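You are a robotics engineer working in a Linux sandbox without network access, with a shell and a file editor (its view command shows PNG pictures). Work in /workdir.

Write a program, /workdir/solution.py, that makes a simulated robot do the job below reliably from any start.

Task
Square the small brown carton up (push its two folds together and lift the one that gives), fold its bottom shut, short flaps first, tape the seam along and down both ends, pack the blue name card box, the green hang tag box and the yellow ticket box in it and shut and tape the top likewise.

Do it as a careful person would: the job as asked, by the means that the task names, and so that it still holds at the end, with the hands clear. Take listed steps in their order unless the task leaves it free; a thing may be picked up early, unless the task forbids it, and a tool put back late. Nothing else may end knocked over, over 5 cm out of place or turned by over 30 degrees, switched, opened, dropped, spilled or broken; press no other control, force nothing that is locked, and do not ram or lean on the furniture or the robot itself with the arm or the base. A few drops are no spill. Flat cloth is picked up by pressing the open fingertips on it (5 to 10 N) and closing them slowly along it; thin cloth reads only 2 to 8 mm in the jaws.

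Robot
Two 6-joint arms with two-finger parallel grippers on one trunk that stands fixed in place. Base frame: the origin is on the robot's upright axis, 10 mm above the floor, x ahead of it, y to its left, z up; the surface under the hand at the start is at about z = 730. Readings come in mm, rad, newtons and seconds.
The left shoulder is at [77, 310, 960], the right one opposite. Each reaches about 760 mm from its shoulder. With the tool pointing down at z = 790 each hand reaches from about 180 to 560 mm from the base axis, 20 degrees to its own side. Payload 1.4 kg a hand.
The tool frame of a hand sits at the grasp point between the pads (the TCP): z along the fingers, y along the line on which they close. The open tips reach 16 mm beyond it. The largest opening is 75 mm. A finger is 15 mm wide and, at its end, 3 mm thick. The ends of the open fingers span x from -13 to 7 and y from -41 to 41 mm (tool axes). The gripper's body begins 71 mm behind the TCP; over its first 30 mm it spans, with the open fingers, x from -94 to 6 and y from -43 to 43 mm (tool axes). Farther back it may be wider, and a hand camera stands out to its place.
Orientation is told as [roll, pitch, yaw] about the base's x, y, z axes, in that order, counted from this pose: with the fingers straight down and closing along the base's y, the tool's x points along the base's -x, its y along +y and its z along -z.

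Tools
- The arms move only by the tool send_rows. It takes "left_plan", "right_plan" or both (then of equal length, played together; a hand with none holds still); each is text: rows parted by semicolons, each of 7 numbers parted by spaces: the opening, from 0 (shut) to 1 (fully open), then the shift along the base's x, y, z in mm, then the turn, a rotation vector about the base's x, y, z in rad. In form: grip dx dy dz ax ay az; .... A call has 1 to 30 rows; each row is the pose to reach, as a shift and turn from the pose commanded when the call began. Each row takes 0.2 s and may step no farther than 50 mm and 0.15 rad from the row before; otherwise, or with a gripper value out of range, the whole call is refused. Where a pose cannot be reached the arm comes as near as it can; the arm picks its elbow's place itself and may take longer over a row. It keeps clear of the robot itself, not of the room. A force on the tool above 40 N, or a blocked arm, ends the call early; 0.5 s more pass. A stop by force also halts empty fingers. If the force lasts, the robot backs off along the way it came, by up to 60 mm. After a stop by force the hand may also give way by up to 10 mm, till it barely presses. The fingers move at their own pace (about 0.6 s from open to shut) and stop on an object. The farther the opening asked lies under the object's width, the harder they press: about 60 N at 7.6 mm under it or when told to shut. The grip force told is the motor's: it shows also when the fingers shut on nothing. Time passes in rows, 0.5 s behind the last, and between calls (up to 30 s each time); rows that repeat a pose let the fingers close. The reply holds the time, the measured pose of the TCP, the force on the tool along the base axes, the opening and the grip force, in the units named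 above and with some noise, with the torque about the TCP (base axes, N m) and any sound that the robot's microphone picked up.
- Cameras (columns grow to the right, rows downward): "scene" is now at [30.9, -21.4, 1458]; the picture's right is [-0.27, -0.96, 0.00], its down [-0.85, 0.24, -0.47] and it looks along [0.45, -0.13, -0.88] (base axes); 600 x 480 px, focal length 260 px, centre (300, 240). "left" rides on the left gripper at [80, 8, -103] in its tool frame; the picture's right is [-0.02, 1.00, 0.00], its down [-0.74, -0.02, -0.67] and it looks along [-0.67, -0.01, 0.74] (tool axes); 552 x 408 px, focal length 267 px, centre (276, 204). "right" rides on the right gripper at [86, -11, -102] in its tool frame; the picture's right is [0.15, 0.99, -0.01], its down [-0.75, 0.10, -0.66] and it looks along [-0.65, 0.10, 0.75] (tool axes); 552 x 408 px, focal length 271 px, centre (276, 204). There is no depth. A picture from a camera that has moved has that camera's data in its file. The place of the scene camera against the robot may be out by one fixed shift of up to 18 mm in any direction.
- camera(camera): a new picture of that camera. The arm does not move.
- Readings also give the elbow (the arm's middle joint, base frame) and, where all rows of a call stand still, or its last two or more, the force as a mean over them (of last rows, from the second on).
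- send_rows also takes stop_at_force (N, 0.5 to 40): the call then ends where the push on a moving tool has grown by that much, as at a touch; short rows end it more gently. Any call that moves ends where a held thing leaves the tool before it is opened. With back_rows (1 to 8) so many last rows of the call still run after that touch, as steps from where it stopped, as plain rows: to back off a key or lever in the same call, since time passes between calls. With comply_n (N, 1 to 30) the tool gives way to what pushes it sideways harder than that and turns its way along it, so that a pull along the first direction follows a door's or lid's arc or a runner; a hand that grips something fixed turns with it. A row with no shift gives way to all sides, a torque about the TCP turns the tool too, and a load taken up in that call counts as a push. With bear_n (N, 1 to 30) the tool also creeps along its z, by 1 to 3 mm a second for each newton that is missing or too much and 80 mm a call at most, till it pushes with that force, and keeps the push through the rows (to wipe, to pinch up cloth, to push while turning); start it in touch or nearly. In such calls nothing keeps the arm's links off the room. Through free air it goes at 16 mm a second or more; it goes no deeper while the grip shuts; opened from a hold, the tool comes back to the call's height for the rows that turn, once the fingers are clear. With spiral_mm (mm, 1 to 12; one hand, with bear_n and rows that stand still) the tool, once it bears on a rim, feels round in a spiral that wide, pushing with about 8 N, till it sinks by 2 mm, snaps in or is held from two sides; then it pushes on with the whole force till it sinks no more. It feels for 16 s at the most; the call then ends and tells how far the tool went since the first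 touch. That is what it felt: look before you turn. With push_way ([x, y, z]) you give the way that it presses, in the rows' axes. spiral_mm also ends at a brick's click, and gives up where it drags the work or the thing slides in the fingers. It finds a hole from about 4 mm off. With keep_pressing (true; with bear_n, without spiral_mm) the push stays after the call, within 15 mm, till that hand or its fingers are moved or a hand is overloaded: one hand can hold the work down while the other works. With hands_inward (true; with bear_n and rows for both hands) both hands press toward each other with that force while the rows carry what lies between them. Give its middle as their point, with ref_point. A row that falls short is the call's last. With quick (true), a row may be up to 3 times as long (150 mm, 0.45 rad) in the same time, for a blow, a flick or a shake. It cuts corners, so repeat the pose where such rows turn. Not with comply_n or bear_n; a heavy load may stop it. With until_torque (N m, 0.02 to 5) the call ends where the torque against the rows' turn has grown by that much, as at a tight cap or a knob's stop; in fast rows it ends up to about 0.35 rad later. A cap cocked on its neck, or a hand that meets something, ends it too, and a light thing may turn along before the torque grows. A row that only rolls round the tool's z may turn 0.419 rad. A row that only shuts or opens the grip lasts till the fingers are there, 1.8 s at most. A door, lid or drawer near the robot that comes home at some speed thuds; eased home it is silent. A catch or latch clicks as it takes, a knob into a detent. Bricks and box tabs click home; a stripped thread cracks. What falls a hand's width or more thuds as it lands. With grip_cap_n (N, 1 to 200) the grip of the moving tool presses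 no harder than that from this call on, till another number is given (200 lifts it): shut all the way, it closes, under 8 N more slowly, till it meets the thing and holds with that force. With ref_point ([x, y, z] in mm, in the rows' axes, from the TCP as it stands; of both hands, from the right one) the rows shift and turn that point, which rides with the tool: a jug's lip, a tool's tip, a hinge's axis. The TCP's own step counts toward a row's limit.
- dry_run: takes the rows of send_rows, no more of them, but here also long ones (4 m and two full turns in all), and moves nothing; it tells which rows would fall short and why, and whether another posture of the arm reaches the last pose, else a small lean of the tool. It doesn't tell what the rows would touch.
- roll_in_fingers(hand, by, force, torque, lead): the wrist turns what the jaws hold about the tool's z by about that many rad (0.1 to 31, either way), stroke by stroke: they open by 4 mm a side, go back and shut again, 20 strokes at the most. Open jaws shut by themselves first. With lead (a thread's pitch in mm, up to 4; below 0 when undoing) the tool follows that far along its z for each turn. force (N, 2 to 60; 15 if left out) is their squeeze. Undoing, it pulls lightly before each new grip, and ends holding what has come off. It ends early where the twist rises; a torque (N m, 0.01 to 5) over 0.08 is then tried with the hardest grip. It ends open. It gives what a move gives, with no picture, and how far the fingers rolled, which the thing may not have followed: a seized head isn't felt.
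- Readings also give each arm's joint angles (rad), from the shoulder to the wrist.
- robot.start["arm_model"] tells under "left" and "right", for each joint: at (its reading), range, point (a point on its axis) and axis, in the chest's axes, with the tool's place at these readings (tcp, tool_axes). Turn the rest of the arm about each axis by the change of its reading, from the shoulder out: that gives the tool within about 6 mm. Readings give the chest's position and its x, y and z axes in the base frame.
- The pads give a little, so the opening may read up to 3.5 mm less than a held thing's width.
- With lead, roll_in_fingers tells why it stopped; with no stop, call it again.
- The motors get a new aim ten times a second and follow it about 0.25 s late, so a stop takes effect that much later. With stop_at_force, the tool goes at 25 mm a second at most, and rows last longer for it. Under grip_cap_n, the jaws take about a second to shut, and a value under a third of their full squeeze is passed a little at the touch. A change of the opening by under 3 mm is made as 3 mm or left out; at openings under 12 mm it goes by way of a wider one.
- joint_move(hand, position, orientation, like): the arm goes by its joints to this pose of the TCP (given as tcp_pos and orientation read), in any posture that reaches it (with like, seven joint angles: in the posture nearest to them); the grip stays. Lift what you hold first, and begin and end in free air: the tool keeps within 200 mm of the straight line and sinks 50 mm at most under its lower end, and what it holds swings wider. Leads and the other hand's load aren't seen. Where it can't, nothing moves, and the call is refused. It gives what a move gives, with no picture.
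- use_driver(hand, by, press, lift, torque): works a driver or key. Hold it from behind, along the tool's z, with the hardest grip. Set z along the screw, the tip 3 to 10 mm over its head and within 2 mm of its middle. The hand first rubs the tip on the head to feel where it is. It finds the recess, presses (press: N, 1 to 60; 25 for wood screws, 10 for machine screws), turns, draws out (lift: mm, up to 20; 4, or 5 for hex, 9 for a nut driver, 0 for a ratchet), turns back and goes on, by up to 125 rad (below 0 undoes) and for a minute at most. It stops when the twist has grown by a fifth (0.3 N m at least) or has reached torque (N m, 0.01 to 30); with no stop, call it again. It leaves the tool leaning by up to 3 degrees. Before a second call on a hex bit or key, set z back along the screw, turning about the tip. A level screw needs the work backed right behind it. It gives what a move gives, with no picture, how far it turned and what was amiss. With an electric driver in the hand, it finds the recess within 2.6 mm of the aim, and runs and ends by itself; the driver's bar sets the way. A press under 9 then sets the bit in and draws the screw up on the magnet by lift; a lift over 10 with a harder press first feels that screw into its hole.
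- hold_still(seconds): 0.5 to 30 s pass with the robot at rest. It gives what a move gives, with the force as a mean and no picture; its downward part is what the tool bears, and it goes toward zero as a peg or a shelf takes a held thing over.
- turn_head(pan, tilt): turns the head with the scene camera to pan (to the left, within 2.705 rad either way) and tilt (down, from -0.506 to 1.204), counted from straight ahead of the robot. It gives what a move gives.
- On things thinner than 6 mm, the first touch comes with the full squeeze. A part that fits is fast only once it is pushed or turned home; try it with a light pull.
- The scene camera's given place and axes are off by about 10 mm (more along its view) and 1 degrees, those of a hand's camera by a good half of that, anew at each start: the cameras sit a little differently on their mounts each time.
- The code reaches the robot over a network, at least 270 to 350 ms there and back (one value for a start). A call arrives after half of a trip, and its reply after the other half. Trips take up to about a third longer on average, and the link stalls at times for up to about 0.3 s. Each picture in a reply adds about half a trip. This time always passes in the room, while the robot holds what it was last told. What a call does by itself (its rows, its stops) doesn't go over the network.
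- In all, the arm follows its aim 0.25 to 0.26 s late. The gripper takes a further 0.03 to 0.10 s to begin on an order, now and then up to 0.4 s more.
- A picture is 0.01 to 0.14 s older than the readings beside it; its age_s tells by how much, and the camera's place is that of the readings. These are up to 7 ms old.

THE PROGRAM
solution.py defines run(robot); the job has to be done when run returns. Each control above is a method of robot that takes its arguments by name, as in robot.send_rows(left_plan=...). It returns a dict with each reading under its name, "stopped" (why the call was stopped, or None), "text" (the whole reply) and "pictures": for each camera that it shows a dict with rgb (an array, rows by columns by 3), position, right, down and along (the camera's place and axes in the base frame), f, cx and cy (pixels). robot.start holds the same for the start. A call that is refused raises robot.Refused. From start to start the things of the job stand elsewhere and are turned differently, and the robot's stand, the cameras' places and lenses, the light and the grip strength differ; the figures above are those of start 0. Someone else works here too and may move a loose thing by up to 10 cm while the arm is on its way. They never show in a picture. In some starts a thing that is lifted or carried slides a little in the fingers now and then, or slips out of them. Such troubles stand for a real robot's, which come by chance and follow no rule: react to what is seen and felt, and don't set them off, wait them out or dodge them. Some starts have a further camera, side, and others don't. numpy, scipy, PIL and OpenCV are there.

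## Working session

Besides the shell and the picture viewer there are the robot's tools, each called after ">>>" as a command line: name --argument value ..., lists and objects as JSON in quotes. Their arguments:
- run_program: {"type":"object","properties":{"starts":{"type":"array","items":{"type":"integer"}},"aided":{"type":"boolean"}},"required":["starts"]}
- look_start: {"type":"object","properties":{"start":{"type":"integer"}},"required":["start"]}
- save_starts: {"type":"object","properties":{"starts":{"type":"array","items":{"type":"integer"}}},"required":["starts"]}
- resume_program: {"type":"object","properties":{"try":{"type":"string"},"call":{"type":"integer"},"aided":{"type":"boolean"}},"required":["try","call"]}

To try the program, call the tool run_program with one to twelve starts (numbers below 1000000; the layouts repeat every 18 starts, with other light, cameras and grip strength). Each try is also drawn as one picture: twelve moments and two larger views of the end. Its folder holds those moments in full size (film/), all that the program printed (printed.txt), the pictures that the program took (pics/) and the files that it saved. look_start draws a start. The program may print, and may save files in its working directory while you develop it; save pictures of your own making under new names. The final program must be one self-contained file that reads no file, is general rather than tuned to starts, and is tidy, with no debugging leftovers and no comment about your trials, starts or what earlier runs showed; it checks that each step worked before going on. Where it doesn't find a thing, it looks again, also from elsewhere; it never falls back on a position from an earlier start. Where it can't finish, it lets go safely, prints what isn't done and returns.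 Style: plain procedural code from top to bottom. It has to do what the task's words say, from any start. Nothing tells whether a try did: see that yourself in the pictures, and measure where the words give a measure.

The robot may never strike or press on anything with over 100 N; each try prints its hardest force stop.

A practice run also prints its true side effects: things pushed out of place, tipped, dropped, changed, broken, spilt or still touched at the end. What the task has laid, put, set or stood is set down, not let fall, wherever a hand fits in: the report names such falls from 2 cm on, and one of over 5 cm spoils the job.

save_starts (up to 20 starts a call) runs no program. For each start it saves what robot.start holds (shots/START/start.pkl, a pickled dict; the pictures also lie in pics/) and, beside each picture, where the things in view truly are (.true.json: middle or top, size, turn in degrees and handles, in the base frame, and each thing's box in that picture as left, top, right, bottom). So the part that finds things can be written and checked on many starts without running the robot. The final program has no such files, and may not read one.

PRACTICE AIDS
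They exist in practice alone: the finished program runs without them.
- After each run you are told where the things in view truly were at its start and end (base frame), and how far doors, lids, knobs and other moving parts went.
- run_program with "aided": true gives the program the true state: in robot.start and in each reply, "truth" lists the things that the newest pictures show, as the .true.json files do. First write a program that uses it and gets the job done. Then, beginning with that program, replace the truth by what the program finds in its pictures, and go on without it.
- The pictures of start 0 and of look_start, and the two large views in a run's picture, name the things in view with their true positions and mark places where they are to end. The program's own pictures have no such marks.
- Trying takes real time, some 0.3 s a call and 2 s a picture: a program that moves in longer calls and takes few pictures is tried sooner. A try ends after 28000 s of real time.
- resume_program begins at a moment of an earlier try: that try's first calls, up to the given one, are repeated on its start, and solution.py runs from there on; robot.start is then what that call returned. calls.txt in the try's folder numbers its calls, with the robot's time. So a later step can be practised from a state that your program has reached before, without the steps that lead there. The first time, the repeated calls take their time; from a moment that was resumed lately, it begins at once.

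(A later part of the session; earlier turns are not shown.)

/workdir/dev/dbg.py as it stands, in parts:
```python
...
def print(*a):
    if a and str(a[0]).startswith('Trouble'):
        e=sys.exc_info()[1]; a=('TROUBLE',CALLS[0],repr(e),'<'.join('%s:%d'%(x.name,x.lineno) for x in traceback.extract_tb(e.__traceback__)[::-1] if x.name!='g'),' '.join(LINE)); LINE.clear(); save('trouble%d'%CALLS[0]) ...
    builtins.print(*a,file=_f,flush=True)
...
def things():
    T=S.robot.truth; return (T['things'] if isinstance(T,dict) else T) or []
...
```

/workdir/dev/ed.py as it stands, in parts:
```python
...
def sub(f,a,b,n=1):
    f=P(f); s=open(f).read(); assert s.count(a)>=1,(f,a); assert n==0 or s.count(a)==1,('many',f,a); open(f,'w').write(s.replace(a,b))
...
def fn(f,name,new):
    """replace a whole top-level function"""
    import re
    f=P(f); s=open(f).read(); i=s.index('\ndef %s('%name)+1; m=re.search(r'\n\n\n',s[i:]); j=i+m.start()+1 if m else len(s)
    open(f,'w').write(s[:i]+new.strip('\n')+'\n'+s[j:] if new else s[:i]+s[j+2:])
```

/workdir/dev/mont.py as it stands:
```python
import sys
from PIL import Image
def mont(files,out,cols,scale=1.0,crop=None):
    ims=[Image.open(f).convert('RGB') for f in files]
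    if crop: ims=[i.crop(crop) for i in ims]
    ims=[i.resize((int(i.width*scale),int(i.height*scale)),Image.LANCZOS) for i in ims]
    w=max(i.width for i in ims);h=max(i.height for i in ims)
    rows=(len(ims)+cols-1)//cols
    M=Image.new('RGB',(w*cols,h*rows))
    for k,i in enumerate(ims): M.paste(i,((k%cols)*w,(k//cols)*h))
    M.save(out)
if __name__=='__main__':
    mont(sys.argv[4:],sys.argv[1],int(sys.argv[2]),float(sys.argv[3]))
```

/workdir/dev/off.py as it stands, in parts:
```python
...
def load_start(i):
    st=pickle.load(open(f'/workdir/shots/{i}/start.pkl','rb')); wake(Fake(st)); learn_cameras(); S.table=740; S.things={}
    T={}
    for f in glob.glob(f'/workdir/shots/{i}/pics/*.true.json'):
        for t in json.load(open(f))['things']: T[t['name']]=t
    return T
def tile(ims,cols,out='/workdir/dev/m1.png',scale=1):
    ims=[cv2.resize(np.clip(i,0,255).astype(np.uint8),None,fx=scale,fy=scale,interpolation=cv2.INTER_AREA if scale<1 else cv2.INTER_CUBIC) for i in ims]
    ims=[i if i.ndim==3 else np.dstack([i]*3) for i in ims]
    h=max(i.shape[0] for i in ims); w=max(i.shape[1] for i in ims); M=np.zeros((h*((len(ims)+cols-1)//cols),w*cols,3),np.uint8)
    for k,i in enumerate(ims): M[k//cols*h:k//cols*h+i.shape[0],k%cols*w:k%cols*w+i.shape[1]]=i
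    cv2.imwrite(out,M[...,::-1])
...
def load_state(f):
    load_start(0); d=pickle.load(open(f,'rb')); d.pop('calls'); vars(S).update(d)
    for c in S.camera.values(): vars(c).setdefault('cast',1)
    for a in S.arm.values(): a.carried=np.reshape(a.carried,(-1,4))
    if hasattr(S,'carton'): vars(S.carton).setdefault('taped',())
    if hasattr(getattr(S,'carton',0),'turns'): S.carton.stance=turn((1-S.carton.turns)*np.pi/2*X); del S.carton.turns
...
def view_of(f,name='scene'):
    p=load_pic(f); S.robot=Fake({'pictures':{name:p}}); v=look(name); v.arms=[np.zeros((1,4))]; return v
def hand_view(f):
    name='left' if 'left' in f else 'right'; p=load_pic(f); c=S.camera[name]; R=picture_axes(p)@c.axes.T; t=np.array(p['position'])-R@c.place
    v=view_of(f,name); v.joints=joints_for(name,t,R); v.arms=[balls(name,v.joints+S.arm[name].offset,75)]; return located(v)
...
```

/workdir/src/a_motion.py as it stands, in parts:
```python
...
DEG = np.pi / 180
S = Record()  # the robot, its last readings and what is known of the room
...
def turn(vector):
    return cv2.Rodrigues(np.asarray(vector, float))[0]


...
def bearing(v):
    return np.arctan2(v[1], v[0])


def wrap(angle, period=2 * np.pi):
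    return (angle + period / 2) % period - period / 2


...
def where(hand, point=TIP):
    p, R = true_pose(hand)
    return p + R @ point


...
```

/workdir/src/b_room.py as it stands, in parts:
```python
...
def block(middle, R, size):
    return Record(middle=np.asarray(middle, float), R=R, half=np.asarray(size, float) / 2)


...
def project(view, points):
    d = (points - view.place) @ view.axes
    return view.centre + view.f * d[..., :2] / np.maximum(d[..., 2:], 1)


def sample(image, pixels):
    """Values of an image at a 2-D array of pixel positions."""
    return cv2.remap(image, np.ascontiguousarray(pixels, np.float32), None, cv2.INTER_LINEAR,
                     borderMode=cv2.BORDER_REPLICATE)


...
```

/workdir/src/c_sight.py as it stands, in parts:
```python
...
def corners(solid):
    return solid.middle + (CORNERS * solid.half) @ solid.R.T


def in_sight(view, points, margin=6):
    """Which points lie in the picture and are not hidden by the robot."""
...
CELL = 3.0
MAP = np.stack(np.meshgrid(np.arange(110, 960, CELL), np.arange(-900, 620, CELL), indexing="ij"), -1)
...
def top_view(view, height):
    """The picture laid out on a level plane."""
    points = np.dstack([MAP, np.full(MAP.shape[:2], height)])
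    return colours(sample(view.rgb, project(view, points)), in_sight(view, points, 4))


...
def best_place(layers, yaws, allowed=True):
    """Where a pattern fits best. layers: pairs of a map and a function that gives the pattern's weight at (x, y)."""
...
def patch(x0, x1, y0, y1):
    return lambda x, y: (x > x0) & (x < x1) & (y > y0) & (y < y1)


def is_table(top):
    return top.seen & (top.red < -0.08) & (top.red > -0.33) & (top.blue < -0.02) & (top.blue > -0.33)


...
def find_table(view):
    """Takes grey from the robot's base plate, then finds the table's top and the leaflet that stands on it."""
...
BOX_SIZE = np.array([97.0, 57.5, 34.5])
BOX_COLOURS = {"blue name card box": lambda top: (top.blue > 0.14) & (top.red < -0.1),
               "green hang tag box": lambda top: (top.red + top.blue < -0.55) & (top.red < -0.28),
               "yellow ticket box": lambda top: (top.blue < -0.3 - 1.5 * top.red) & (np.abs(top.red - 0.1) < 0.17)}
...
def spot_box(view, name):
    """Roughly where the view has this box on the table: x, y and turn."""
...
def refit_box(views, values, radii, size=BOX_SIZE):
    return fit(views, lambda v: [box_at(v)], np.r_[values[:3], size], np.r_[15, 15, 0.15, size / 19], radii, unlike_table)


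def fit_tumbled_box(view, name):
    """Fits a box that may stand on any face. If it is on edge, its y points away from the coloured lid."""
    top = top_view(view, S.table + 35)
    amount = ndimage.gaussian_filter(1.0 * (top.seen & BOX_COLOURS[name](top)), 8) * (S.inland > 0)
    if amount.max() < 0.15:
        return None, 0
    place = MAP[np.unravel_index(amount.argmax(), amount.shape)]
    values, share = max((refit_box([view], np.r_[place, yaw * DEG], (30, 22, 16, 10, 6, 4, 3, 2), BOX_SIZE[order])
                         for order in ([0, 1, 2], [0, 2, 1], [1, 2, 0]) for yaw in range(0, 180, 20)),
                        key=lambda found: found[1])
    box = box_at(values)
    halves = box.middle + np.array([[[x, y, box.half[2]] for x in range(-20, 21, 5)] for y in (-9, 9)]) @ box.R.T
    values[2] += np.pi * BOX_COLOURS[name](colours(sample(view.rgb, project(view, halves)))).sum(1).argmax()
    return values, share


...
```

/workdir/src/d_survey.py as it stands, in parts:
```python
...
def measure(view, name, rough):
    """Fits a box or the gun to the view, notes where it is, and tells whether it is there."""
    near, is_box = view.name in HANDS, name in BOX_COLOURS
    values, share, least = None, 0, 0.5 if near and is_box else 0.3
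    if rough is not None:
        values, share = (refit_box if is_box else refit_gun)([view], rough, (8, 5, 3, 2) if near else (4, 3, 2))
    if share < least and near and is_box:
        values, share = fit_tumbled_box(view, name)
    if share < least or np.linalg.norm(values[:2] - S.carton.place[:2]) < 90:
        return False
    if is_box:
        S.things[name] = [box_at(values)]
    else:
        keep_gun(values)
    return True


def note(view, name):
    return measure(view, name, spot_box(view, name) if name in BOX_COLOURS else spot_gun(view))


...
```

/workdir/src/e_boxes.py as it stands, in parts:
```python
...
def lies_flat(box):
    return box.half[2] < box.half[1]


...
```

```bash
cd /workdir && sed -n '1,32p;120,262p;396,409p' src/c_sight.py; for s in 64 67; do echo == $s; cut -c1-200 runs/095_start$s/out.txt | head -14; ls runs/095_start$s/pics | sed -n '18,32p' | tr '\n' ' '; done
```

```text
# ---------------------------------------------------------------- fitting outlines to pictures

CORNERS = np.array([[a, b, c] for a in (-1, 1) for b in (-1, 1) for c in (-1, 1)], float)
TIP_CORNER = TIP + [3, 0, 0]
EDGES = [(axis, np.insert([a, b], axis, 0.0)) for axis in range(3) for a in (-1.0, 1.0) for b in (-1.0, 1.0)]


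def corners(solid):
    return solid.middle + (CORNERS * solid.half) @ solid.R.T


def in_sight(view, points, margin=6):
    """Which points lie in the picture and are not hidden by the robot."""
    pixels = project(view, points)
    rays = points - view.place
    length = np.linalg.norm(rays, axis=-1)
    seen = (rays @ view.axes[:, 2] > 40) & (pixels > 3).all(-1) & (pixels < np.array(view.rgb.shape[1::-1]) - 4).all(-1)
    for ball in np.vstack(view.arms):
        d = ball[:3] - view.place
        if d @ d > 75 ** 2:
            along = rays @ d / length
            seen &= (along < 0) | (along > length + ball[3]) | (d @ d - along ** 2 > (ball[3] + margin) ** 2)
    if view.place[2] > 880:
        seen &= view.place[0] + rays[..., 0] * np.minimum(1, (view.place[2] - 870) / np.maximum(-rays[..., 2], 1)) > 168
    return seen


def silhouette(view, solids):
    mask = np.zeros(view.rgb.shape[:2], np.uint8)
    for solid in solids:
        pixels = np.clip(project(view, corners(solid)), -3000, 3000)
LONG_HALF, SHORT_HALF = 45.5, 42.0  # half the height of a long wall, of a short wall
FLAT = 2 * DEG
BOTTOM, TOP = 0, 1
LYING, BOTTOM_UP, ON_END, TOP_UP = turn(np.pi / 2 * X), np.eye(3), turn(np.pi / 2 * Y), turn(np.pi * Y)


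def carton_axes(carton):
    return turn(carton.yaw * Z) @ carton.stance


def panels(carton):
    """The carton resting on the table: for front, right, back and left in turn the wall, bottom flap and top flap."""
    a, b = LENGTH / 2 * X, WIDTH / 2 * heading(carton.shear)
    hinges = [-a - b, a - b, a + b, b - a, -a - b]
    parts = []
    for k in range(4):
        along, middle = unit(hinges[k + 1] - hinges[k]), (hinges[k] + hinges[k + 1]) / 2
        inward = cross(Z, along)
        middle = middle - BOARD / 2 * inward
        length, half = (WIDTH, SHORT_HALF) if k % 2 else (LENGTH, LONG_HALF)
        parts.append((middle, np.column_stack([along, inward, Z]), [length, BOARD, 2 * half]))
        for end, up in ((BOTTOM, Z), (TOP, -Z)):
            out = np.cos(carton.flaps[end, k]) * up + np.sin(carton.flaps[end, k]) * inward
            parts.append((middle + half * up + FLAP / 2 * out, np.column_stack([along, cross(out, along), out]),
                          [length - 5, BOARD, FLAP]))
    R = carton_axes(carton)
    solids = [block(R @ middle, R @ axes, size) for middle, axes, size in parts]
    bearing_parts = solids if abs(R[2, 2]) > 0.1 else solids[::3]
    origin = np.r_[carton.place[:2], S.table - min(corners(solid)[:, 2].min() for solid in bearing_parts)]
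    return [block(origin + solid.middle, solid.R, 2 * solid.half) for solid in solids]


def tape_strips(carton, end):
    """The tape along one seam and down both short walls, as thin solids with y pointing into the carton."""
    walls = panels(carton)[::3]
    along, out = walls[0].R[:, 0], walls[0].R[:, 2] * (1 if end == BOTTOM else -1)
    seam = block((walls[0].middle + walls[2].middle) / 2 + (LONG_HALF + BOARD) * out,
                 np.column_stack([along, -out, cross(out, along)]), [LENGTH, 0, TAPE_WIDTH])
    return [seam] + [block(wall.middle + 22 * out - BOARD / 2 * wall.R[:, 1], wall.R, [TAPE_WIDTH, 0, 48])
                     for wall in walls[1::2]]


def carton_with(carton, **values):
    return Record(**{**vars(carton), **values})


def keep_carton(carton):
    S.carton, S.things["carton"] = carton, panels(carton)


# ---------------------------------------------------------------- finding things on the table

CELL = 3.0
MAP = np.stack(np.meshgrid(np.arange(110, 960, CELL), np.arange(-900, 620, CELL), indexing="ij"), -1)


def colours(rgb, seen=True):
    """Red and blue against green (logs, grey is 0) and brightness."""
    rgb = rgb / S.grey + 2
    return Record(red=np.log(rgb[..., 0] / rgb[..., 1]), blue=np.log(rgb[..., 2] / rgb[..., 1]), light=rgb[..., 1],
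                  seen=seen)


def top_view(view, height):
    """The picture laid out on a level plane."""
    points = np.dstack([MAP, np.full(MAP.shape[:2], height)])
    return colours(sample(view.rgb, project(view, points)), in_sight(view, points, 4))


def inland(points):
    """How far these points lie inside the table's edge."""
    cells = np.clip(np.round((points[..., :2] - MAP[0, 0]) / CELL).astype(int), 0, np.array(MAP.shape[:2]) - 1)
    return S.inland[cells[..., 0], cells[..., 1]]


def best_place(layers, yaws, allowed=True):
    """Where a pattern fits best. layers: pairs of a map and a function that gives the pattern's weight at (x, y)."""
    best = -np.inf, None, None
    reach = max(size for _, _, size in layers)
    x, y = np.meshgrid(*[CELL * np.arange(-int(reach / CELL), int(reach / CELL) + 1)] * 2, indexing="ij")
    for yaw in yaws:
        u, v = np.cos(yaw) * x + np.sin(yaw) * y, np.cos(yaw) * y - np.sin(yaw) * x
        score = 0
        for image, pattern, _ in layers:
            weight = pattern(u, v).astype(np.float32)
            score = score + cv2.filter2D(image.astype(np.float32), -1, weight / weight.sum(),
                                         borderType=cv2.BORDER_CONSTANT) / len(layers)
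        score = np.where(allowed, score, -9)
        cell = np.unravel_index(score.argmax(), score.shape)
        if score[cell] > best[0]:
            best = score[cell], np.r_[MAP[cell], 0], yaw
    return best


def patch(x0, x1, y0, y1):
    return lambda x, y: (x > x0) & (x < x1) & (y > y0) & (y < y1)


def is_table(top):
    return top.seen & (top.red < -0.08) & (top.red > -0.33) & (top.blue < -0.02) & (top.blue > -0.33)


def is_card(top):
    return top.seen & (top.red > 0.1) & (top.red < 0.33) & (top.blue < -0.18) & (top.blue > -0.6)


def is_tape(top):
    return top.seen & (top.red > 0.26) & (top.red < 0.55) & (top.blue < -0.52)


def find_table(view):
    """Takes grey from the robot's base plate, then finds the table's top and the leaflet that stands on it."""
    plate = np.array([[[x, y, 866] for x in (90, 110, 130) for y in (-130, -90, 60, 100)]], float)
    S.grey = np.median(sample(view.rgb, project(view, plate))[0], 0)
    S.grey /= S.grey[1]
    top = top_view(view, S.table)
    parts, count = ndimage.label(ndimage.binary_opening(is_table(top), iterations=3))
    if not count:
        raise Failed("the table is not seen")
    sizes = np.bincount(parts.ravel())[1:]
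    green = np.isin(parts, 1 + np.flatnonzero(sizes > 0.08 * sizes.max()))
    hull = cv2.convexHull(np.argwhere(green)[:, ::-1].astype(np.int32))
    S.inland = CELL * ndimage.distance_transform_edt(cv2.fillConvexPoly(np.zeros(green.shape, np.uint8), hull, 1))
    paper = top.seen & (top.red > -0.06) & (S.inland > 0)
    white = paper & (top.red < 0.09) & (np.abs(top.blue) < 0.14) & (top.light > 0.85 * np.median(top.light[green]))
    score, foot, yaw = best_place([(white, patch(0, 22, -210, 210), 250),
                                   (-1.0 * white, patch(-25, 0, -210, 210), 250),
                                   (paper - 1.0 * is_table(top), patch(0, 110, -210, 210), 250)],
                                  np.arange(-40, 41, 2) * DEG, MAP[..., 0] > 450)
    if score < 0.25:
        raise Failed("the leaflet is not seen")
    R = turn(yaw * Z)
    slant = R @ turn(LEAFLET_LEAN * Y)
    foot[2] = S.table
    S.things["leaflet"] = [block(foot + slant @ [10, 0, 145], slant, [30, 440, 290]),
                           block(foot + R @ [145, 0, 130], R, [100, 440, 260])]


LEAFLET_LEAN = 20 * DEG


def find_flat_carton(view):
    """The flat carton's place, and its turn but for half a circle."""


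def unlike_table(view):
    """Zero on the table, lit or in shadow, and high on all else."""
    if not hasattr(view, "unlike_table"):
        rgb = cv2.GaussianBlur(view.rgb, (0, 0), 0.7) + 2
        tint = np.log(rgb[..., ::2] / rgb[..., 1:2])
        top = top_view(view, S.table)
        table = is_table(top) & (S.inland > 0)
        usual = np.median([top.red[table], top.blue[table]], 1) if table.sum() > 300 else [-0.16, -0.14]
        view.unlike_table = np.clip(2.5 * np.linalg.norm(tint - usual - np.log(S.grey[::2]), axis=2) - 0.1, 0, 0.45)
    return view.unlike_table


== 64
STEP 0 finding the things call 0 t 0.0 cpu 0
  check 37 carry_out 0.47 3
CAL 0.46 table 740.9 [3 -1 3 37 -17 -2][7 2 3] [-0 -2 1 2 8 -19][-8 -1 5]
  meas 39 s green NO 0.79 [0 0] 0 off [-230 -212] -32 t0
SEARCH 39
  meas 42 s green NO 0.87 [0 0] 0 off [-230 -212] -32 t0
  meas 45 s green NO 0.87 [0 0] 0 off [-230 -212] -32 t0
  meas 47 l green NO 0.87 [0 0] 0 off [-230 -212] -32 t0
  meas 49 l green NO 0.87 [0 0] 0 off [-230 -212] -32 t0
  meas 51 l green NO 0.87 [0 0] 0 off [-230 -212] -32 t0
  meas 53 l green NO 0.87 [0 0] 0 off [-230 -212] -32 t0
TROUBLE 53 Failed('the green hang tag box is not found') search:1211<look_round:1218<survey:1159<carry_out:2273 
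  check 93 carry_out 0.71 4
CAL 0.47 table 741.8 [4 -2 2 39 -15 2][6 2 3] [-1 -3 -1 4 7 -14][-8 -1 5]
018_left.png 020_left.json 020_left.png 023_left.json 023_left.png 030_right.json 030_right.png 033_right.json 033_right.png 036_right.json 036_right.png 038_right.json 038_right.png 041_right.json 041_right.png == 67
STEP 0 finding the things call 0 t 0.0 cpu 0
  check 36 carry_out 0.44 1
CAL 0.48 table 744.5 [2 2 -1 34 13 21][6 4 1] [-1 -2 -1 -5 1 -12][-4 2 3]
  meas 38 s green NO 0.95 [0 0] 0 off [-214 -105] -31 t0
SEARCH 38
  meas 41 s green NO 0.80 [0 0] 0 off [-214 -105] -31 t0
  meas 44 s green NO 0.80 [0 0] 0 off [-214 -105] -31 t0
  meas 46 l green NO 0.80 [0 0] 0 off [-214 -105] -31 t0
  meas 48 l green NO 0.80 [0 0] 0 off [-214 -105] -31 t0
  meas 50 l green NO 0.80 [0 0] 0 off [-214 -105] -31 t0
  meas 52 l green ok 0.68 [201 114] 29 off [-13 9] -2 t0
STEP 1 making room call 52 t 113.4 cpu 10
T [421 44] [-4 0]
T [454 44] [-7 1]
018_left.png 020_left.json 020_left.png 023_left.json 023_left.png 029_right.json 029_right.png 031_right.json 031_right.png 034_right.json 034_right.png 036_right.json 036_right.png 039_right.json 039_right.png 
```

```bash
cd /workdir && sed -n '15,200p' runs/095_start67/out.txt | grep -v "^  meas.* s " | cut -c1-170 | head -50; ls runs/095_start64/pics/*.png | sed -n '18,30p' | tr '\n' ' '; ls runs/095_start64/*.pkl runs/095_start67/*.pkl; cat dev/show.sh
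```

```text
  meas 54 l yellow ok 0.90 [338 21] 56 off [-9 3] -1 t0
  meas 56 l yellow ok 0.91 [338 20] 56 off [-9 2] -1 t0
TAKE 63 yellow True 54.5
SEARCH 68
  meas 76 l green NO 0.97 [0 0] 0 off [-214 -105] -31 t0
  meas 78 l green NO 0.97 [0 0] 0 off [-214 -105] -31 t0
  meas 80 l green NO 0.97 [0 0] 0 off [-214 -105] -31 t0
  meas 82 l green ok 0.87 [205 112] 30 off [-9 7] -1 t0
  meas 84 l blue NO 0.00 [587 -816] 0 off [87 -760] 17 t0
  meas 86 l blue ok 0.81 [487 -54] 163 off [-13 2] -0 t0
  meas 88 l blue NO 0.00 [487 -54] 163 off [-13 2] -0 t0
TAKE 88 blue False 74.5
SEARCH 90
  meas 98 l green NO 0.97 [0 0] 0 off [-214 -105] -31 t0
  meas 100 l green NO 0.97 [0 0] 0 off [-214 -105] -31 t0
  meas 102 l green NO 0.97 [0 0] 0 off [-214 -105] -31 t0
  meas 104 l green NO 0.19 [0 0] 0 off [-214 -105] -31 t0
TROUBLE 104 Failed('the green hang tag box is not found') search:1211<look_round:1218<clear_boxes:1369<make_room:1429<carry_out:2273 
SEE 110 LYING [292 -272] yaw -66 sh 3 0.72  | sh=2
T [421 44] [-4 0]
T [454 44] [-7 1]
  meas 114 l blue NO 0.00 [626 -801] 0 off [126 -745] 17 t0
  meas 116 l blue ok 0.86 [488 -54] 163 off [-12 2] -0 t0
  meas 118 l blue NO 0.00 [488 -54] 163 off [-12 2] -0 t0
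TAKE 118 blue False 74.5
SEARCH 120
  meas 128 l green NO 0.90 [0 0] 0 off [-214 -105] -31 t0
  meas 130 l green NO 0.90 [0 0] 0 off [-214 -105] -31 t0
  meas 132 l green NO 0.90 [0 0] 0 off [-214 -105] -31 t0
  meas 134 l green NO 0.11 [0 0] 0 off [-214 -105] -31 t0
TROUBLE 134 Failed('the green hang tag box is not found') search:1211<look_round:1218<clear_boxes:1369<make_room:1429<carry_out:2273 
SEE 140 LYING [292 -272] yaw -65 sh 3 0.66  | sh=2
T [421 44] [-4 0]
T [454 44] [-7 1]
  meas 144 l blue NO 0.00 [629 -798] 0 off [129 -742] 17 t0
  meas 146 l blue ok 0.84 [487 -54] 163 off [-13 2] -0 t0
  meas 148 l blue NO 0.00 [487 -54] 163 off [-13 2] -0 t0
TAKE 148 blue False 74.5
SEARCH 150
  meas 158 l green NO 0.97 [0 0] 0 off [-214 -105] -31 t0
  meas 160 l green NO 0.97 [0 0] 0 off [-214 -105] -31 t0
  meas 162 l green NO 0.97 [0 0] 0 off [-214 -105] -31 t0
  meas 164 l green ok 0.08 [230 129] 120 off [16 24] 89 t0
  meas 166 l blue NO 0.00 [629 -807] 0 off [129 -751] 17 t0
  meas 168 l blue ok 0.83 [487 -54] 163 off [-13 2] -0 t0
  meas 170 l blue ok 0.13 [481 -45] 163 off [-19 11] -0 t0
TAKE 170 blue False 74.5
SEARCH 172
  meas 180 l green NO 0.92 [0 0] 0 off [-214 -105] -31 t0
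  meas 182 l green NO 0.92 [0 0] 0 off [-214 -105] -31 t0
runs/095_start64/pics/046_right.png runs/095_start64/pics/048_scene.png runs/095_start64/pics/049_scene.png runs/095_start64/pics/050_scene.png runs/095_start64/pics/052_scene.png runs/095_start64/pics/055_scene.png runs/095_start64/pics/058_left.png runs/095_start64/pics/061_left.png runs/095_start64/pics/064_left.png runs/095_start64/pics/066_left.png runs/095_start64/pics/067_scene.png runs/095_start64/pics/074_scene.png runs/095_start64/pics/076_left.png runs/095_start64/state_00.pkl
runs/095_start64/state_crash.pkl
runs/095_start64/state_trouble109.pkl
runs/095_start64/state_trouble165.pkl
runs/095_start64/state_trouble221.pkl
runs/095_start64/state_trouble53.pkl
runs/095_start67/state_00.pkl
runs/095_start67/state_01.pkl
runs/095_start67/state_crash.pkl
runs/095_start67/state_trouble104.pkl
runs/095_start67/state_trouble134.pkl
runs/095_start67/state_trouble186.pkl
runs/095_start67/state_trouble238.pkl
#!/bin/bash
# usage: show.sh cols scale [glob] [skip] ; montage of the last run's pictures -> dev/m1.png
d=${RUN:-$(ls -d /workdir/runs/* | tail -1)}
python3 -c "
import sys,glob; sys.path.insert(0,'/workdir/dev')
from mont import mont
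import os; os.system('rm -f /workdir/dev/m1.png'); mont(sorted(glob.glob('$d/pics/${3:-*}.png'))[${4:-3:}],'/workdir/dev/m1.png',$1,$2,${CROP:-(50,40,550,380)})"
```

```bash
cd /workdir && grep -n "camera" runs/095_start67/calls.txt | sed -n '20,40p' | cut -c1-100; ls runs/095_start67/pics/*left.png | sed -n '8,24p' | tr '\n' ' '
```

```text
43:43 98.2 s camera
46:46 103.4 s camera
48:48 107.2 s camera
50:50 110.4 s camera
52:52 113.7 s camera
54:54 124.7 s camera
56:56 127.9 s camera
68:68 155.3 s camera
70:70 158.7 s camera
73:73 163.0 s camera
76:76 168.3 s camera
78:78 172.3 s camera
80:80 175.6 s camera
82:82 180.3 s camera
84:84 187.1 s camera
86:86 191.2 s camera
88:88 198.5 s camera
90:90 205.1 s camera
92:92 208.5 s camera
95:95 213.0 s camera
98:98 218.3 s camera
runs/095_start67/pics/023_left.png runs/095_start67/pics/056_left.png runs/095_start67/pics/059_left.png runs/095_start67/pics/062_left.png runs/095_start67/pics/064_left.png runs/095_start67/pics/067_left.png runs/095_start67/pics/069_left.png runs/095_start67/pics/093_left.png runs/095_start67/pics/096_left.png runs/095_start67/pics/098_left.png runs/095_start67/pics/100_left.png runs/095_start67/pics/103_left.png runs/095_start67/pics/105_left.png runs/095_start67/pics/108_left.png runs/095_start67/pics/118_left.png runs/095_start67/pics/120_left.png runs/095_start67/pics/123_left.png 
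```

```bash
cd /workdir && python3 - <<'E'
exec(open('dev/off.py').read())
F=['runs/095_start67/pics/%s_left.png'%n for n in ('103','105','108','100')]+['runs/095_start64/pics/%s.png'%n for n in ('066_left','050_scene')]
tile([cv2.imread(f)[...,::-1] for f in F],3,scale=0.8)
E
```

```text
(no output)
```

View /workdir/dev/m1.png

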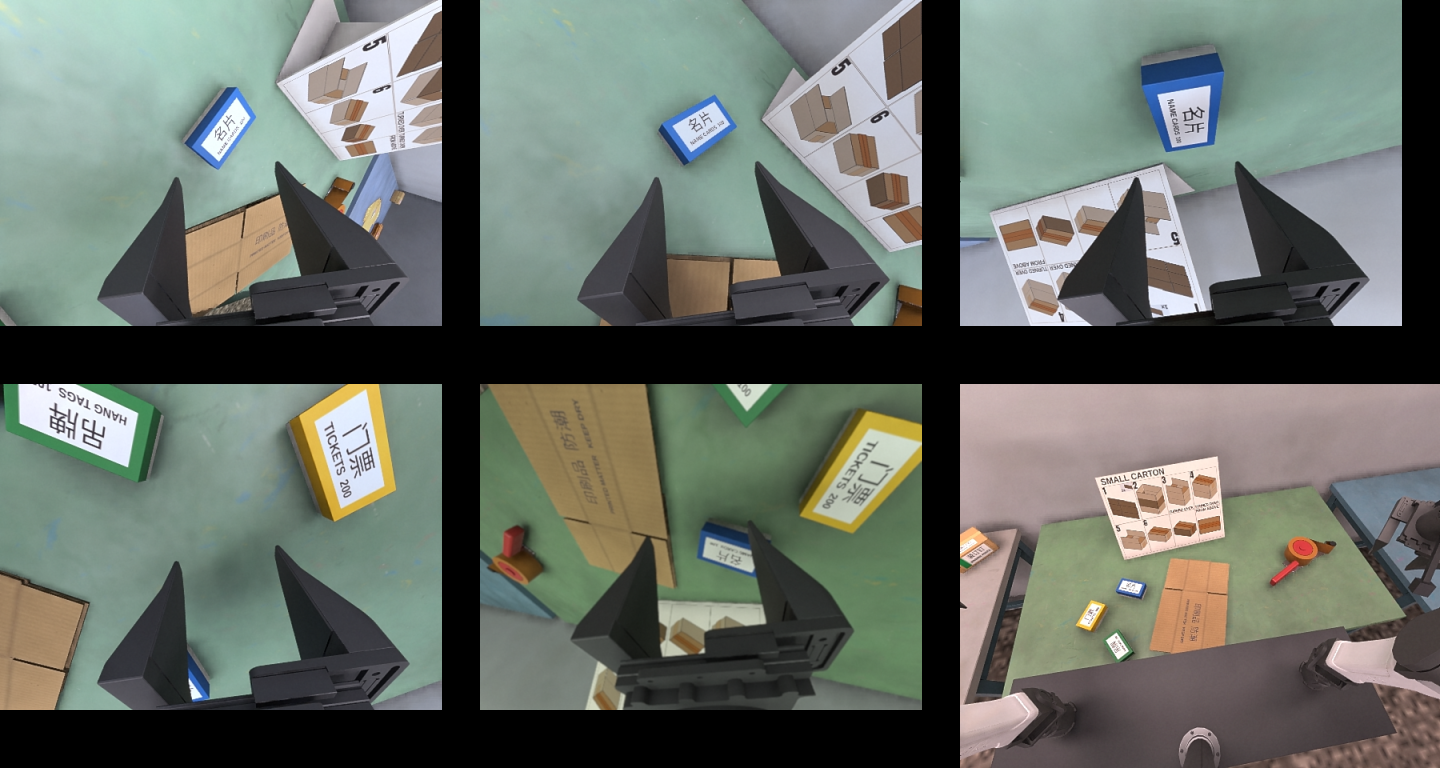

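```bash
cd /workdir && sed -n '33,112p' src/c_sight.py; grep -n -A22 "^def match_colours" src/c_sight.py; cat > dev/s26.py <<'E'
exec(open('dev/off.py').read())
ims=[]
def show(v,name):
    top=top_view(v,S.table+28); c=top.seen&BOX_COLOURS[name](top)
    white = top.seen & (np.abs(top.red) < 0.1) & (np.abs(top.blue) < 0.2) & ~is_table(top)
    im=sample(v.rgb,project(v,np.dstack([MAP,np.full(MAP.shape[:2],S.table+28)])))
    a=im*(0.4+0.6*top.seen[...,None]); a[(S.inland>0)&(S.inland<5)]=255
    b=np.dstack([c*255,white*255,is_table(top)*120]); ims.extend([a[:220][::-1,::-1],b[:220][::-1,::-1]])
    print(name,spot_box(v,name))
load_state('runs/095_start64/state_trouble53.pkl'); v=view_of('runs/095_start64/pics/050_scene.png'); show(v,'green hang tag box'); print(S.grey)
print(refit_box([v],np.array([222,215,-32*DEG]),(4,3,2)))
load_state('runs/095_start67/state_trouble104.pkl'); 
import glob
f=sorted(glob.glob('runs/095_start67/pics/04*_scene.png'))[-1]; v=view_of(f); show(v,'green hang tag box')
for n in ('103','108'):
    v=hand_view('runs/095_start67/pics/%s_left.png'%n); show(v,'blue name card box'); print(refit_box([v],np.array([487,-54,163*DEG]),(8,5,3,2)))
tile(ims,2,scale=1.2)
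E
python3 dev/s26.py
```

```text
        cv2.fillConvexPoly(mask, cv2.convexHull(np.round(pixels * 16).astype(np.int32)), 1, shift=4)
    return mask.astype(np.float32)


def outline(view, solids, spacing=6):
    """Points on the visible outline of the solids: solid's number, place in its axes, pixel, outward normal."""
    number, local, normals = [], [], []
    for i, solid in enumerate(solids):
        eye = (view.place - solid.middle) @ solid.R
        for axis, signs in EDGES:
            if np.sum(signs * eye > solid.half) == 1 and solid.half[axis] > 6:
                count = max(2, int(2 * solid.half[axis] / spacing))
                points = signs + np.outer(np.linspace(-1, 1, count + 2)[1:-1], np.eye(3)[axis])
                out = cross(np.eye(3)[axis], signs * solid.half - eye)
                out = (solid.R @ out * np.sign(out @ signs)) @ view.axes
                number += [i] * count
                local += list(points)
                normals += [unit(out[:2])] * count
    number, local, normals = np.array(number), np.array(local), np.array(normals)
    points = placed(solids, number, local)
    pixels = project(view, points)
    beside = sample(silhouette(view, solids), pixels[:, None] + normals[:, None] * np.array([[2], [3.5], [6]]))
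    keep = (beside.max(1) < 0.5) & in_sight(view, points)
    return number[keep], local[keep], pixels[keep], normals[keep]


def placed(solids, number, local):
    middle, R, half = (np.array([getattr(solid, key) for solid in solids])[number] for key in ("middle", "R", "half"))
    return middle + np.einsum("nij,nj->ni", R, local * half)


def warmth(view):
    """High on brown card; about zero on the table and on anything grey."""
    if not hasattr(view, "warmth"):
        rgb = cv2.GaussianBlur(view.rgb, (0, 0), 0.7) + 12
        view.warmth = np.log(rgb[..., 0] / rgb[..., 2]) * 0.75 + np.log(rgb[..., 0] / rgb[..., 1]) * 0.25
    return view.warmth


def match_outline(view, solids, radius, signal):
    """For each outline point, the place nearby where the signal falls most steeply outward."""
    number, local, pixels, normals = outline(view, solids)
    if not len(number):
        return Record(number=number, local=local, pixels=pixels, normals=normals, expected=0)
    steps = np.arange(-radius - 3, radius + 3.1, 0.5)
    line = pixels[:, None] + normals[:, None] * steps[:, None]
    tangent = normals[:, None, ::-1] * [1, -1]
    profile = np.mean([sample(signal(view), line + k * tangent) for k in (-1.5, 0, 1.5)], 0)
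    fall = -ndimage.gaussian_filter1d(profile, 2, axis=1, order=1)[:, 5:-5] * 7
    steps = steps[5:-5]
    best = 1 + (fall * (1 - 0.4 * (steps / radius) ** 2))[:, 1:-1].argmax(1)
    a, b, c = (fall[np.arange(len(best)), best + k] for k in (-1, 0, 1))
    good = (b > 0.12) & (b >= a) & (b >= c)
    found = pixels + normals * (steps[best] + 0.25 * (c - a) / np.maximum(2 * b - a - c, 1e-6))[:, None]
    return Record(number=number[good], local=local[good], pixels=found[good], normals=normals[good],
                  expected=len(number))


def fit(views, model, start, spread, radii, signal=warmth):
    """Parameters, near the start, at which model(parameters) has the outline that the views show.

    Also gives the share of the outline that is found where the model has it."""
    start, spread = np.array(start, float), np.array(spread, float)

    def misses(z):
        solids = model(start + z * spread)
        return np.concatenate([np.sum((project(view, placed(solids, m.number, m.local)) - m.pixels) * m.normals, 1)
                               for view, m in zip(views, matches)])

    z = np.zeros(len(start))
    for radius in radii:
        solids = model(start + z * spread)
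        matches = [match_outline(view, solids, radius, signal) for view in views]
        miss = misses(z)
        slope = np.column_stack([(misses(z + 0.01 * e) - miss) / 0.01 for e in np.eye(len(z))])
        change = np.zeros(len(z))
        for scale in np.linspace(radius, max(0.5, radius / 5), 6):
            weight = 1 / (1 + ((miss + slope @ change) / scale) ** 2) / (1.5 + scale) ** 2
            change = -np.linalg.solve(slope.T * weight @ slope + np.eye(len(z)), slope.T @ (weight * miss) + z)
        z = z + change
378:def match_colours(views):
379-    """Makes the hand cameras see the table and the flat carton in the colours that the first view has."""
380-    top, points = top_view(views[0], S.table), np.dstack([MAP, np.full(MAP.shape[:2], S.table)])
381-    seen = {}
382-    for name in S.camera:
383-        maps = [(sample(view.rgb, project(view, points)), in_sight(view, points)) for view in views if view.name == name]
384-        seen[name] = np.prod([np.median(np.vstack([rgb[part & visible] for rgb, visible in maps]), 0)
385-                              for part in (is_table(top), is_card(top) & (S.inland > 0))], 0)
386-    for hand in HANDS:
387-        S.camera[hand].cast *= np.sqrt(seen[hand] / seen["scene"])
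388-
389-
390-# ---------------------------------------------------------------- the three boxes
391-
392-BOX_SIZE = np.array([97.0, 57.5, 34.5])
393-BOX_COLOURS = {"blue name card box": lambda top: (top.blue > 0.14) & (top.red < -0.1),
394-               "green hang tag box": lambda top: (top.red + top.blue < -0.55) & (top.red < -0.28),
395-               "yellow ticket box": lambda top: (top.blue < -0.3 - 1.5 * top.red) & (np.abs(top.red - 0.1) < 0.17)}
396-
397-
398-def unlike_table(view):
399-    """Zero on the table, lit or in shadow, and high on all else."""
400-    if not hasattr(view, "unlike_table"):
green hang tag box None
[1.15 1.   1.02]
(array([215.74, 217.08,  -0.55,  96.63,  57.48,  34.48]), np.float64(0.1794871794871795))
green hang tag box None
blue name card box [ 584. -834.    0.]
(array([491.14, -52.83,   2.83,  93.89,  55.04,  33.15]), np.float64(0.6724137931034483))
blue name card box [491.   -48.     2.83]
(array([483.42, -47.35,   2.84,  96.69,  57.61,  34.39]), np.float64(0.4))
```

View /workdir/dev/m1.png

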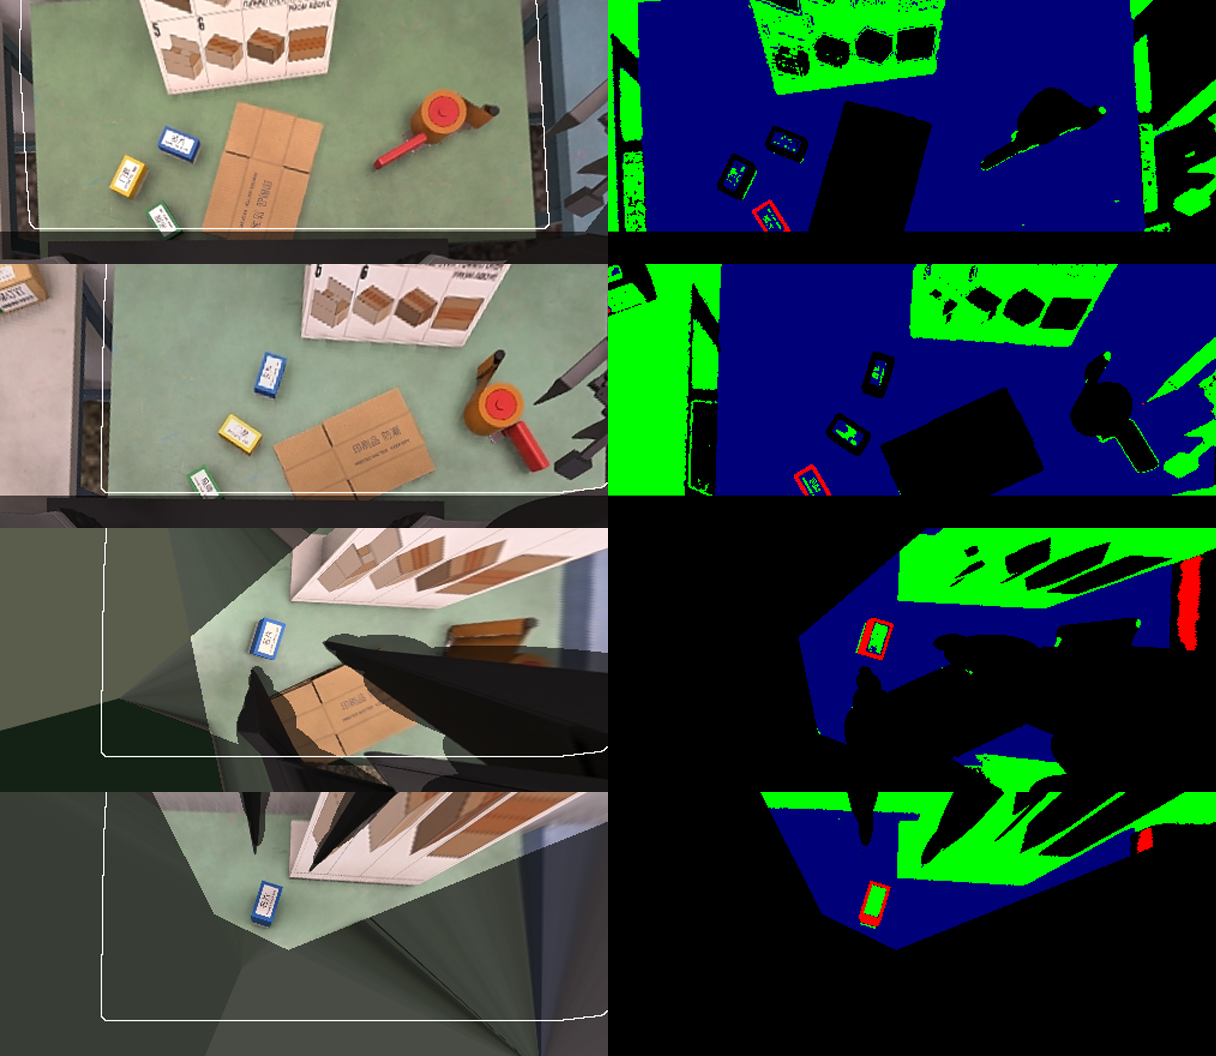

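```bash
cd /workdir
python3 - <<'E'
exec(open('/workdir/dev/ed.py').read())
fn('c','spot_box','''def lid_colour(top, name):
    """Where the map has this box's colour, within the arms' reach."""
    return top.seen & BOX_COLOURS[name](top) & (np.linalg.norm(MAP - [60, 200], axis=2) < 780)


def spot_box(view, name):
    """Roughly where the view has this box, which may be partly hidden: x, y and turn."""
    top = top_view(view, S.table + 28)
    colour = lid_colour(top, name)
    lid, label = patch(-50, 50, -30, 30), patch(-38, 38, -19, 19)
    white = top.seen & (np.abs(top.red) < 0.1) & (np.abs(top.blue) < 0.2) & ~is_table(top)
    bare = ndimage.binary_opening(is_table(top), iterations=2)
    score, middle, yaw = best_place([(colour + 0.4 * ~top.seen, lambda x, y: lid(x, y) & ~label(x, y), 60),
                                     (np.where(colour | white, 1, 0.4) - 1.4 * bare, lid, 60)],
                                    np.arange(0, 180, 6) * DEG,
                                    (S.inland > -50) & (ndimage.uniform_filter(1.0 * colour, 33) > 0.04))
    return np.r_[middle[:2], yaw] if score > 0.46 else None
''')
sub('c','''    amount = ndimage.gaussian_filter(1.0 * (top.seen & BOX_COLOURS[name](top)), 8) * (S.inland > 0)''',
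 '''    amount = ndimage.gaussian_filter(1.0 * lid_colour(top, name), 8) * (S.inland > -50)''')
sub('c','''    S.inland = CELL * ndimage.distance_transform_edt(cv2.fillConvexPoly(np.zeros(green.shape, np.uint8), hull, 1))
''','''    inside = cv2.fillConvexPoly(np.zeros(green.shape, np.uint8), hull, 1)
    S.inland = CELL * (ndimage.distance_transform_edt(inside) - ndimage.distance_transform_edt(1 - inside))
''')
sub('d','''rough, (8, 5, 3, 2) if near else (4, 3, 2))''','''rough, (14, 8, 5, 3, 2) if near else (4, 3, 2))''')
E
grep -n "inland" src/*.py | cut -c1-170; cat dev/s22.py; cat dev/ed.py
```

```text
src/c_sight.py:189:def inland(points):
src/c_sight.py:192:    return S.inland[cells[..., 0], cells[..., 1]]
src/c_sight.py:243:    S.inland = CELL * (ndimage.distance_transform_edt(inside) - ndimage.distance_transform_edt(1 - inside))
src/c_sight.py:244:    paper = top.seen & (top.red > -0.06) & (S.inland > 0)
src/c_sight.py:266:                                    np.arange(-180, 0, 3) * DEG, S.inland > 30)
src/c_sight.py:386:                              for part in (is_table(top), is_card(top) & (S.inland > 0))], 0)
src/c_sight.py:405:        table = is_table(top) & (S.inland > 0)
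src/c_sight.py:430:                                    (S.inland > -50) & (ndimage.uniform_filter(1.0 * colour, 33) > 0.04))
src/c_sight.py:441:    amount = ndimage.gaussian_filter(1.0 * lid_colour(top, name), 8) * (S.inland > -50)
src/c_sight.py:492:                                    ndimage.binary_dilation(S.inland > 0, iterations=30))
src/e_boxes.py:64:                  + [distances(ends, solid) - 42 for solid in S.zone] + [inland(ends) - 48], axis=(0, 1))
src/f_square.py:31:        room = [inland(rim(floor_area(place, yaw, -115, 115, -75, 75))).min() - 25, inland(place) - 100,
src/i_tape.py:59:                inland(shape[2:]).min() - 35]
src/k_places.py:28:                         inland(rim(floor_area(place, yaw, -114, 114, -20, 20))).min() / 2 + 6])
exec(open('dev/off.py').read())
import time
def prep(d,tag):
    load_state(d+'/state_01.pkl'); F=sorted(glob.glob(d+'/pics/*.png')); F=[f for f in F if not f.split('/')[-1].startswith('000')]
    match_colours([view_of(f) if 'scene' in f else hand_view(f) for f in F[:15]]); C={h:S.camera[h].cast for h in HANDS}
    load_state(d+f'/state_{tag}.pkl')
    for h in HANDS: S.camera[h].cast=C[h]
    return F
ims=[]
def test(f,name):
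    v=view_of(f) if 'scene' in f else hand_view(f); t=time.time(); S.things.pop(name,0); ok=note(v,name); im=np.clip(v.rgb,0,255).astype(np.uint8).copy()
    b=S.things.get(name,[0])[0]
    print(f[-14:],ok,*([b.middle.round(),(2*b.half).round(),b.R[:,1].round(1)] if ok else []),'%.1fs'%(time.time()-t), fit_tumbled_box(v,name)[1] if v.name!='scene' else '')
    if ok: draw(im,v,[b])
    ims.append(im)
if __name__=='__main__':
    F=prep('runs/079_start55','crash')
    for f in F[-10:-1]: test(f,'blue name card box')
    F=prep('runs/079_start58','11')
    for f in [f for f in F if 'left' in f][-2:]: test(f,'yellow ticket box')
    tile(ims[3:],4,scale=0.5)
import os
os.chdir('/workdir')
def P(f): return f if '/' in f else [os.path.join('src',x) for x in os.listdir('src') if x.startswith(f+'_')][0]
def sub(f,a,b,n=1):
    f=P(f); s=open(f).read(); assert s.count(a)>=1,(f,a); assert n==0 or s.count(a)==1,('many',f,a); open(f,'w').write(s.replace(a,b))
def cut(f,a,b,new=''):
    f=P(f); s=open(f).read(); i=s.index(a); j=s.index(b,i+1) if b else len(s); open(f,'w').write(s[:i]+new+s[j:])
def fn(f,name,new):
    """replace a whole top-level function"""
    import re
    f=P(f); s=open(f).read(); i=s.index('\ndef %s('%name)+1; m=re.search(r'\n\n\n',s[i:]); j=i+m.start()+1 if m else len(s)
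    open(f,'w').write(s[:i]+new.strip('\n')+'\n'+s[j:] if new else s[:i]+s[j+2:])
```

```bash
cd /workdir && cat > dev/s27.py <<'E'
exec(open('dev/off.py').read())
import os,time
_bp=best_place; SC=[0]
def best_place(*a,**k): r=_bp(*a,**k); SC[0]=r[0]; return r
_fit=fit; SH=[]
def fit(*a,**k): r=_fit(*a,**k); SH.append(r[1]); return r
good=0; scores=[]
for d in sorted(glob.glob('runs/095_start*'))[int(sys.argv[1])::2]:
    T=load_start(int(d.split('start')[1])%18)
    st=d+'/state_01.pkl' if os.path.exists(d+'/state_01.pkl') else d+'/state_trouble53.pkl'
    load_state(st); F=[f for f in sorted(glob.glob(d+'/pics/*.png')) if not f.split('/')[-1].startswith('000')]
    sc=[f for f in F if 'scene' in f][2]; find_table(view_of(sc))
    L=[f for f in F if 'left' in f]
    for f in [sc]+L[:7:2]+(L[7:11] if d[-2:] in('64','67') else []):
        v=view_of(f) if 'scene' in f else hand_view(f)
        for n in BOX_COLOURS:
            c=np.array(T[n]['centre']); seen=in_sight(v,corners(block(c,turn(T[n]['yaw']*DEG*Z),BOX_SIZE))).mean()
            SH.clear(); ok=note(v,n); b=S.things[n][0] if ok else None
            e=(np.linalg.norm(b.middle[:2]-c[:2]),abs(wrap(bearing(b.R[:,0])/DEG-T[n]['yaw'],180))) if ok else None
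            if ok and e[0]<22 and e[1]<8 and lies_flat(b):
                good+=1
                if v.name=='scene': scores.append((round(SC[0],2),round(SH[0],2)))
            elif ok or seen>0.7 or v.name=='scene': print(d[-2:],f[-13:],n[:5],'seen %.1f dist %.0f'%(seen,np.linalg.norm(c-v.place)),'score %.2f'%SC[0],'share',np.array([SH[0],max(SH)]) if SH else '',*(['WRONG',np.array(e),2*b.half] if ok else ['miss']))
print(good,sorted((float(a),float(b)) for a,b in scores))
E
(python3 dev/s27.py 0 > dev/t0.txt 2>&1 & python3 dev/s27.py 1 > dev/t1.txt 2>&1; wait); cat dev/t0.txt dev/t1.txt
```

```text
64 /018_left.png green seen 0.5 dist 341 score 0.81 share [0.62 0.62] WRONG [22.11  0.43] [94.6  57.11 34.08]
64 /058_left.png blue  seen 0.5 dist 325 score 0.52 share [0.47 0.58] WRONG [32.88 87.72] [57.87 34.34 97.  ]
68 /051_left.png yello seen 0.5 dist 245 score 0.57 share [0.7 0.7] WRONG [87.04  1.55] [96.76 57.29 34.41]
68 /063_left.png blue  seen 1.0 dist 267 score 0.86 share [0.74 0.74] WRONG [103.68   0.5 ] [96.2  56.8  34.34]
68 /063_left.png yello seen 0.9 dist 271 score 0.86 share [0.1  0.18] miss
70 048_scene.png yello seen 1.0 dist 834 score 0.84 share [0.08 0.08] miss
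70 /008_left.png blue  seen 0.2 dist 257 score 0.54 share [0.8 0.8] WRONG [25.63 89.88] [96.92 57.33 34.5 ]
70 /017_left.png blue  seen 0.2 dist 299 score 0.57 share [0.57 0.57] WRONG [25.07 89.41] [96.46 57.41 33.89]
41 [(0.5299999713897705, 0.89), (0.6000000238418579, 0.85), (0.6100000143051147, 0.83), (0.6700000166893005, 0.84), (0.8100000023841858, 0.79), (0.8100000023841858, 0.83), (0.8100000023841858, 0.88), (0.8600000143051147, 0.84), (0.8700000047683716, 0.86), (0.8999999761581421, 0.58), (0.8999999761581421, 0.64), (0.8999999761581421, 0.82), (0.9100000262260437, 0.87), (0.9200000166893005, 0.69), (0.9300000071525574, 0.58), (0.9399999976158142, 0.83), (0.9399999976158142, 0.83)]
55 /008_left.png yello seen 0.2 dist 468 score 0.60 share [0.21 0.6 ] WRONG [24.39  1.5 ] [96.64 56.73 34.5 ]
67 /062_left.png blue  seen 0.5 dist 313 score 0.70 share [0.57 0.57] WRONG [25.31  0.59] [96.78 57.38 34.23]
67 /064_left.png green seen 0.8 dist 255 score 0.77 share [0.3  0.47] miss
69 /018_left.png blue  seen 0.2 dist 327 score 0.54 share [0.8 0.8] WRONG [31.27 89.96] [96.58 57.5  34.36]
41 [(0.5799999833106995, 0.86), (0.6499999761581421, 0.82), (0.7099999785423279, 0.79), (0.800000011920929, 0.86), (0.8299999833106995, 0.87), (0.8299999833106995, 0.87), (0.8399999737739563, 0.67), (0.8500000238418579, 0.83), (0.8700000047683716, 0.97), (0.8999999761581421, 0.8), (0.8999999761581421, 0.86), (0.9300000071525574, 0.82), (0.9300000071525574, 0.87), (0.949999988079071, 0.78), (0.949999988079071, 0.85), (0.949999988079071, 0.88), (0.949999988079071, 0.97), (0.9700000286102295, 0.67)]
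```

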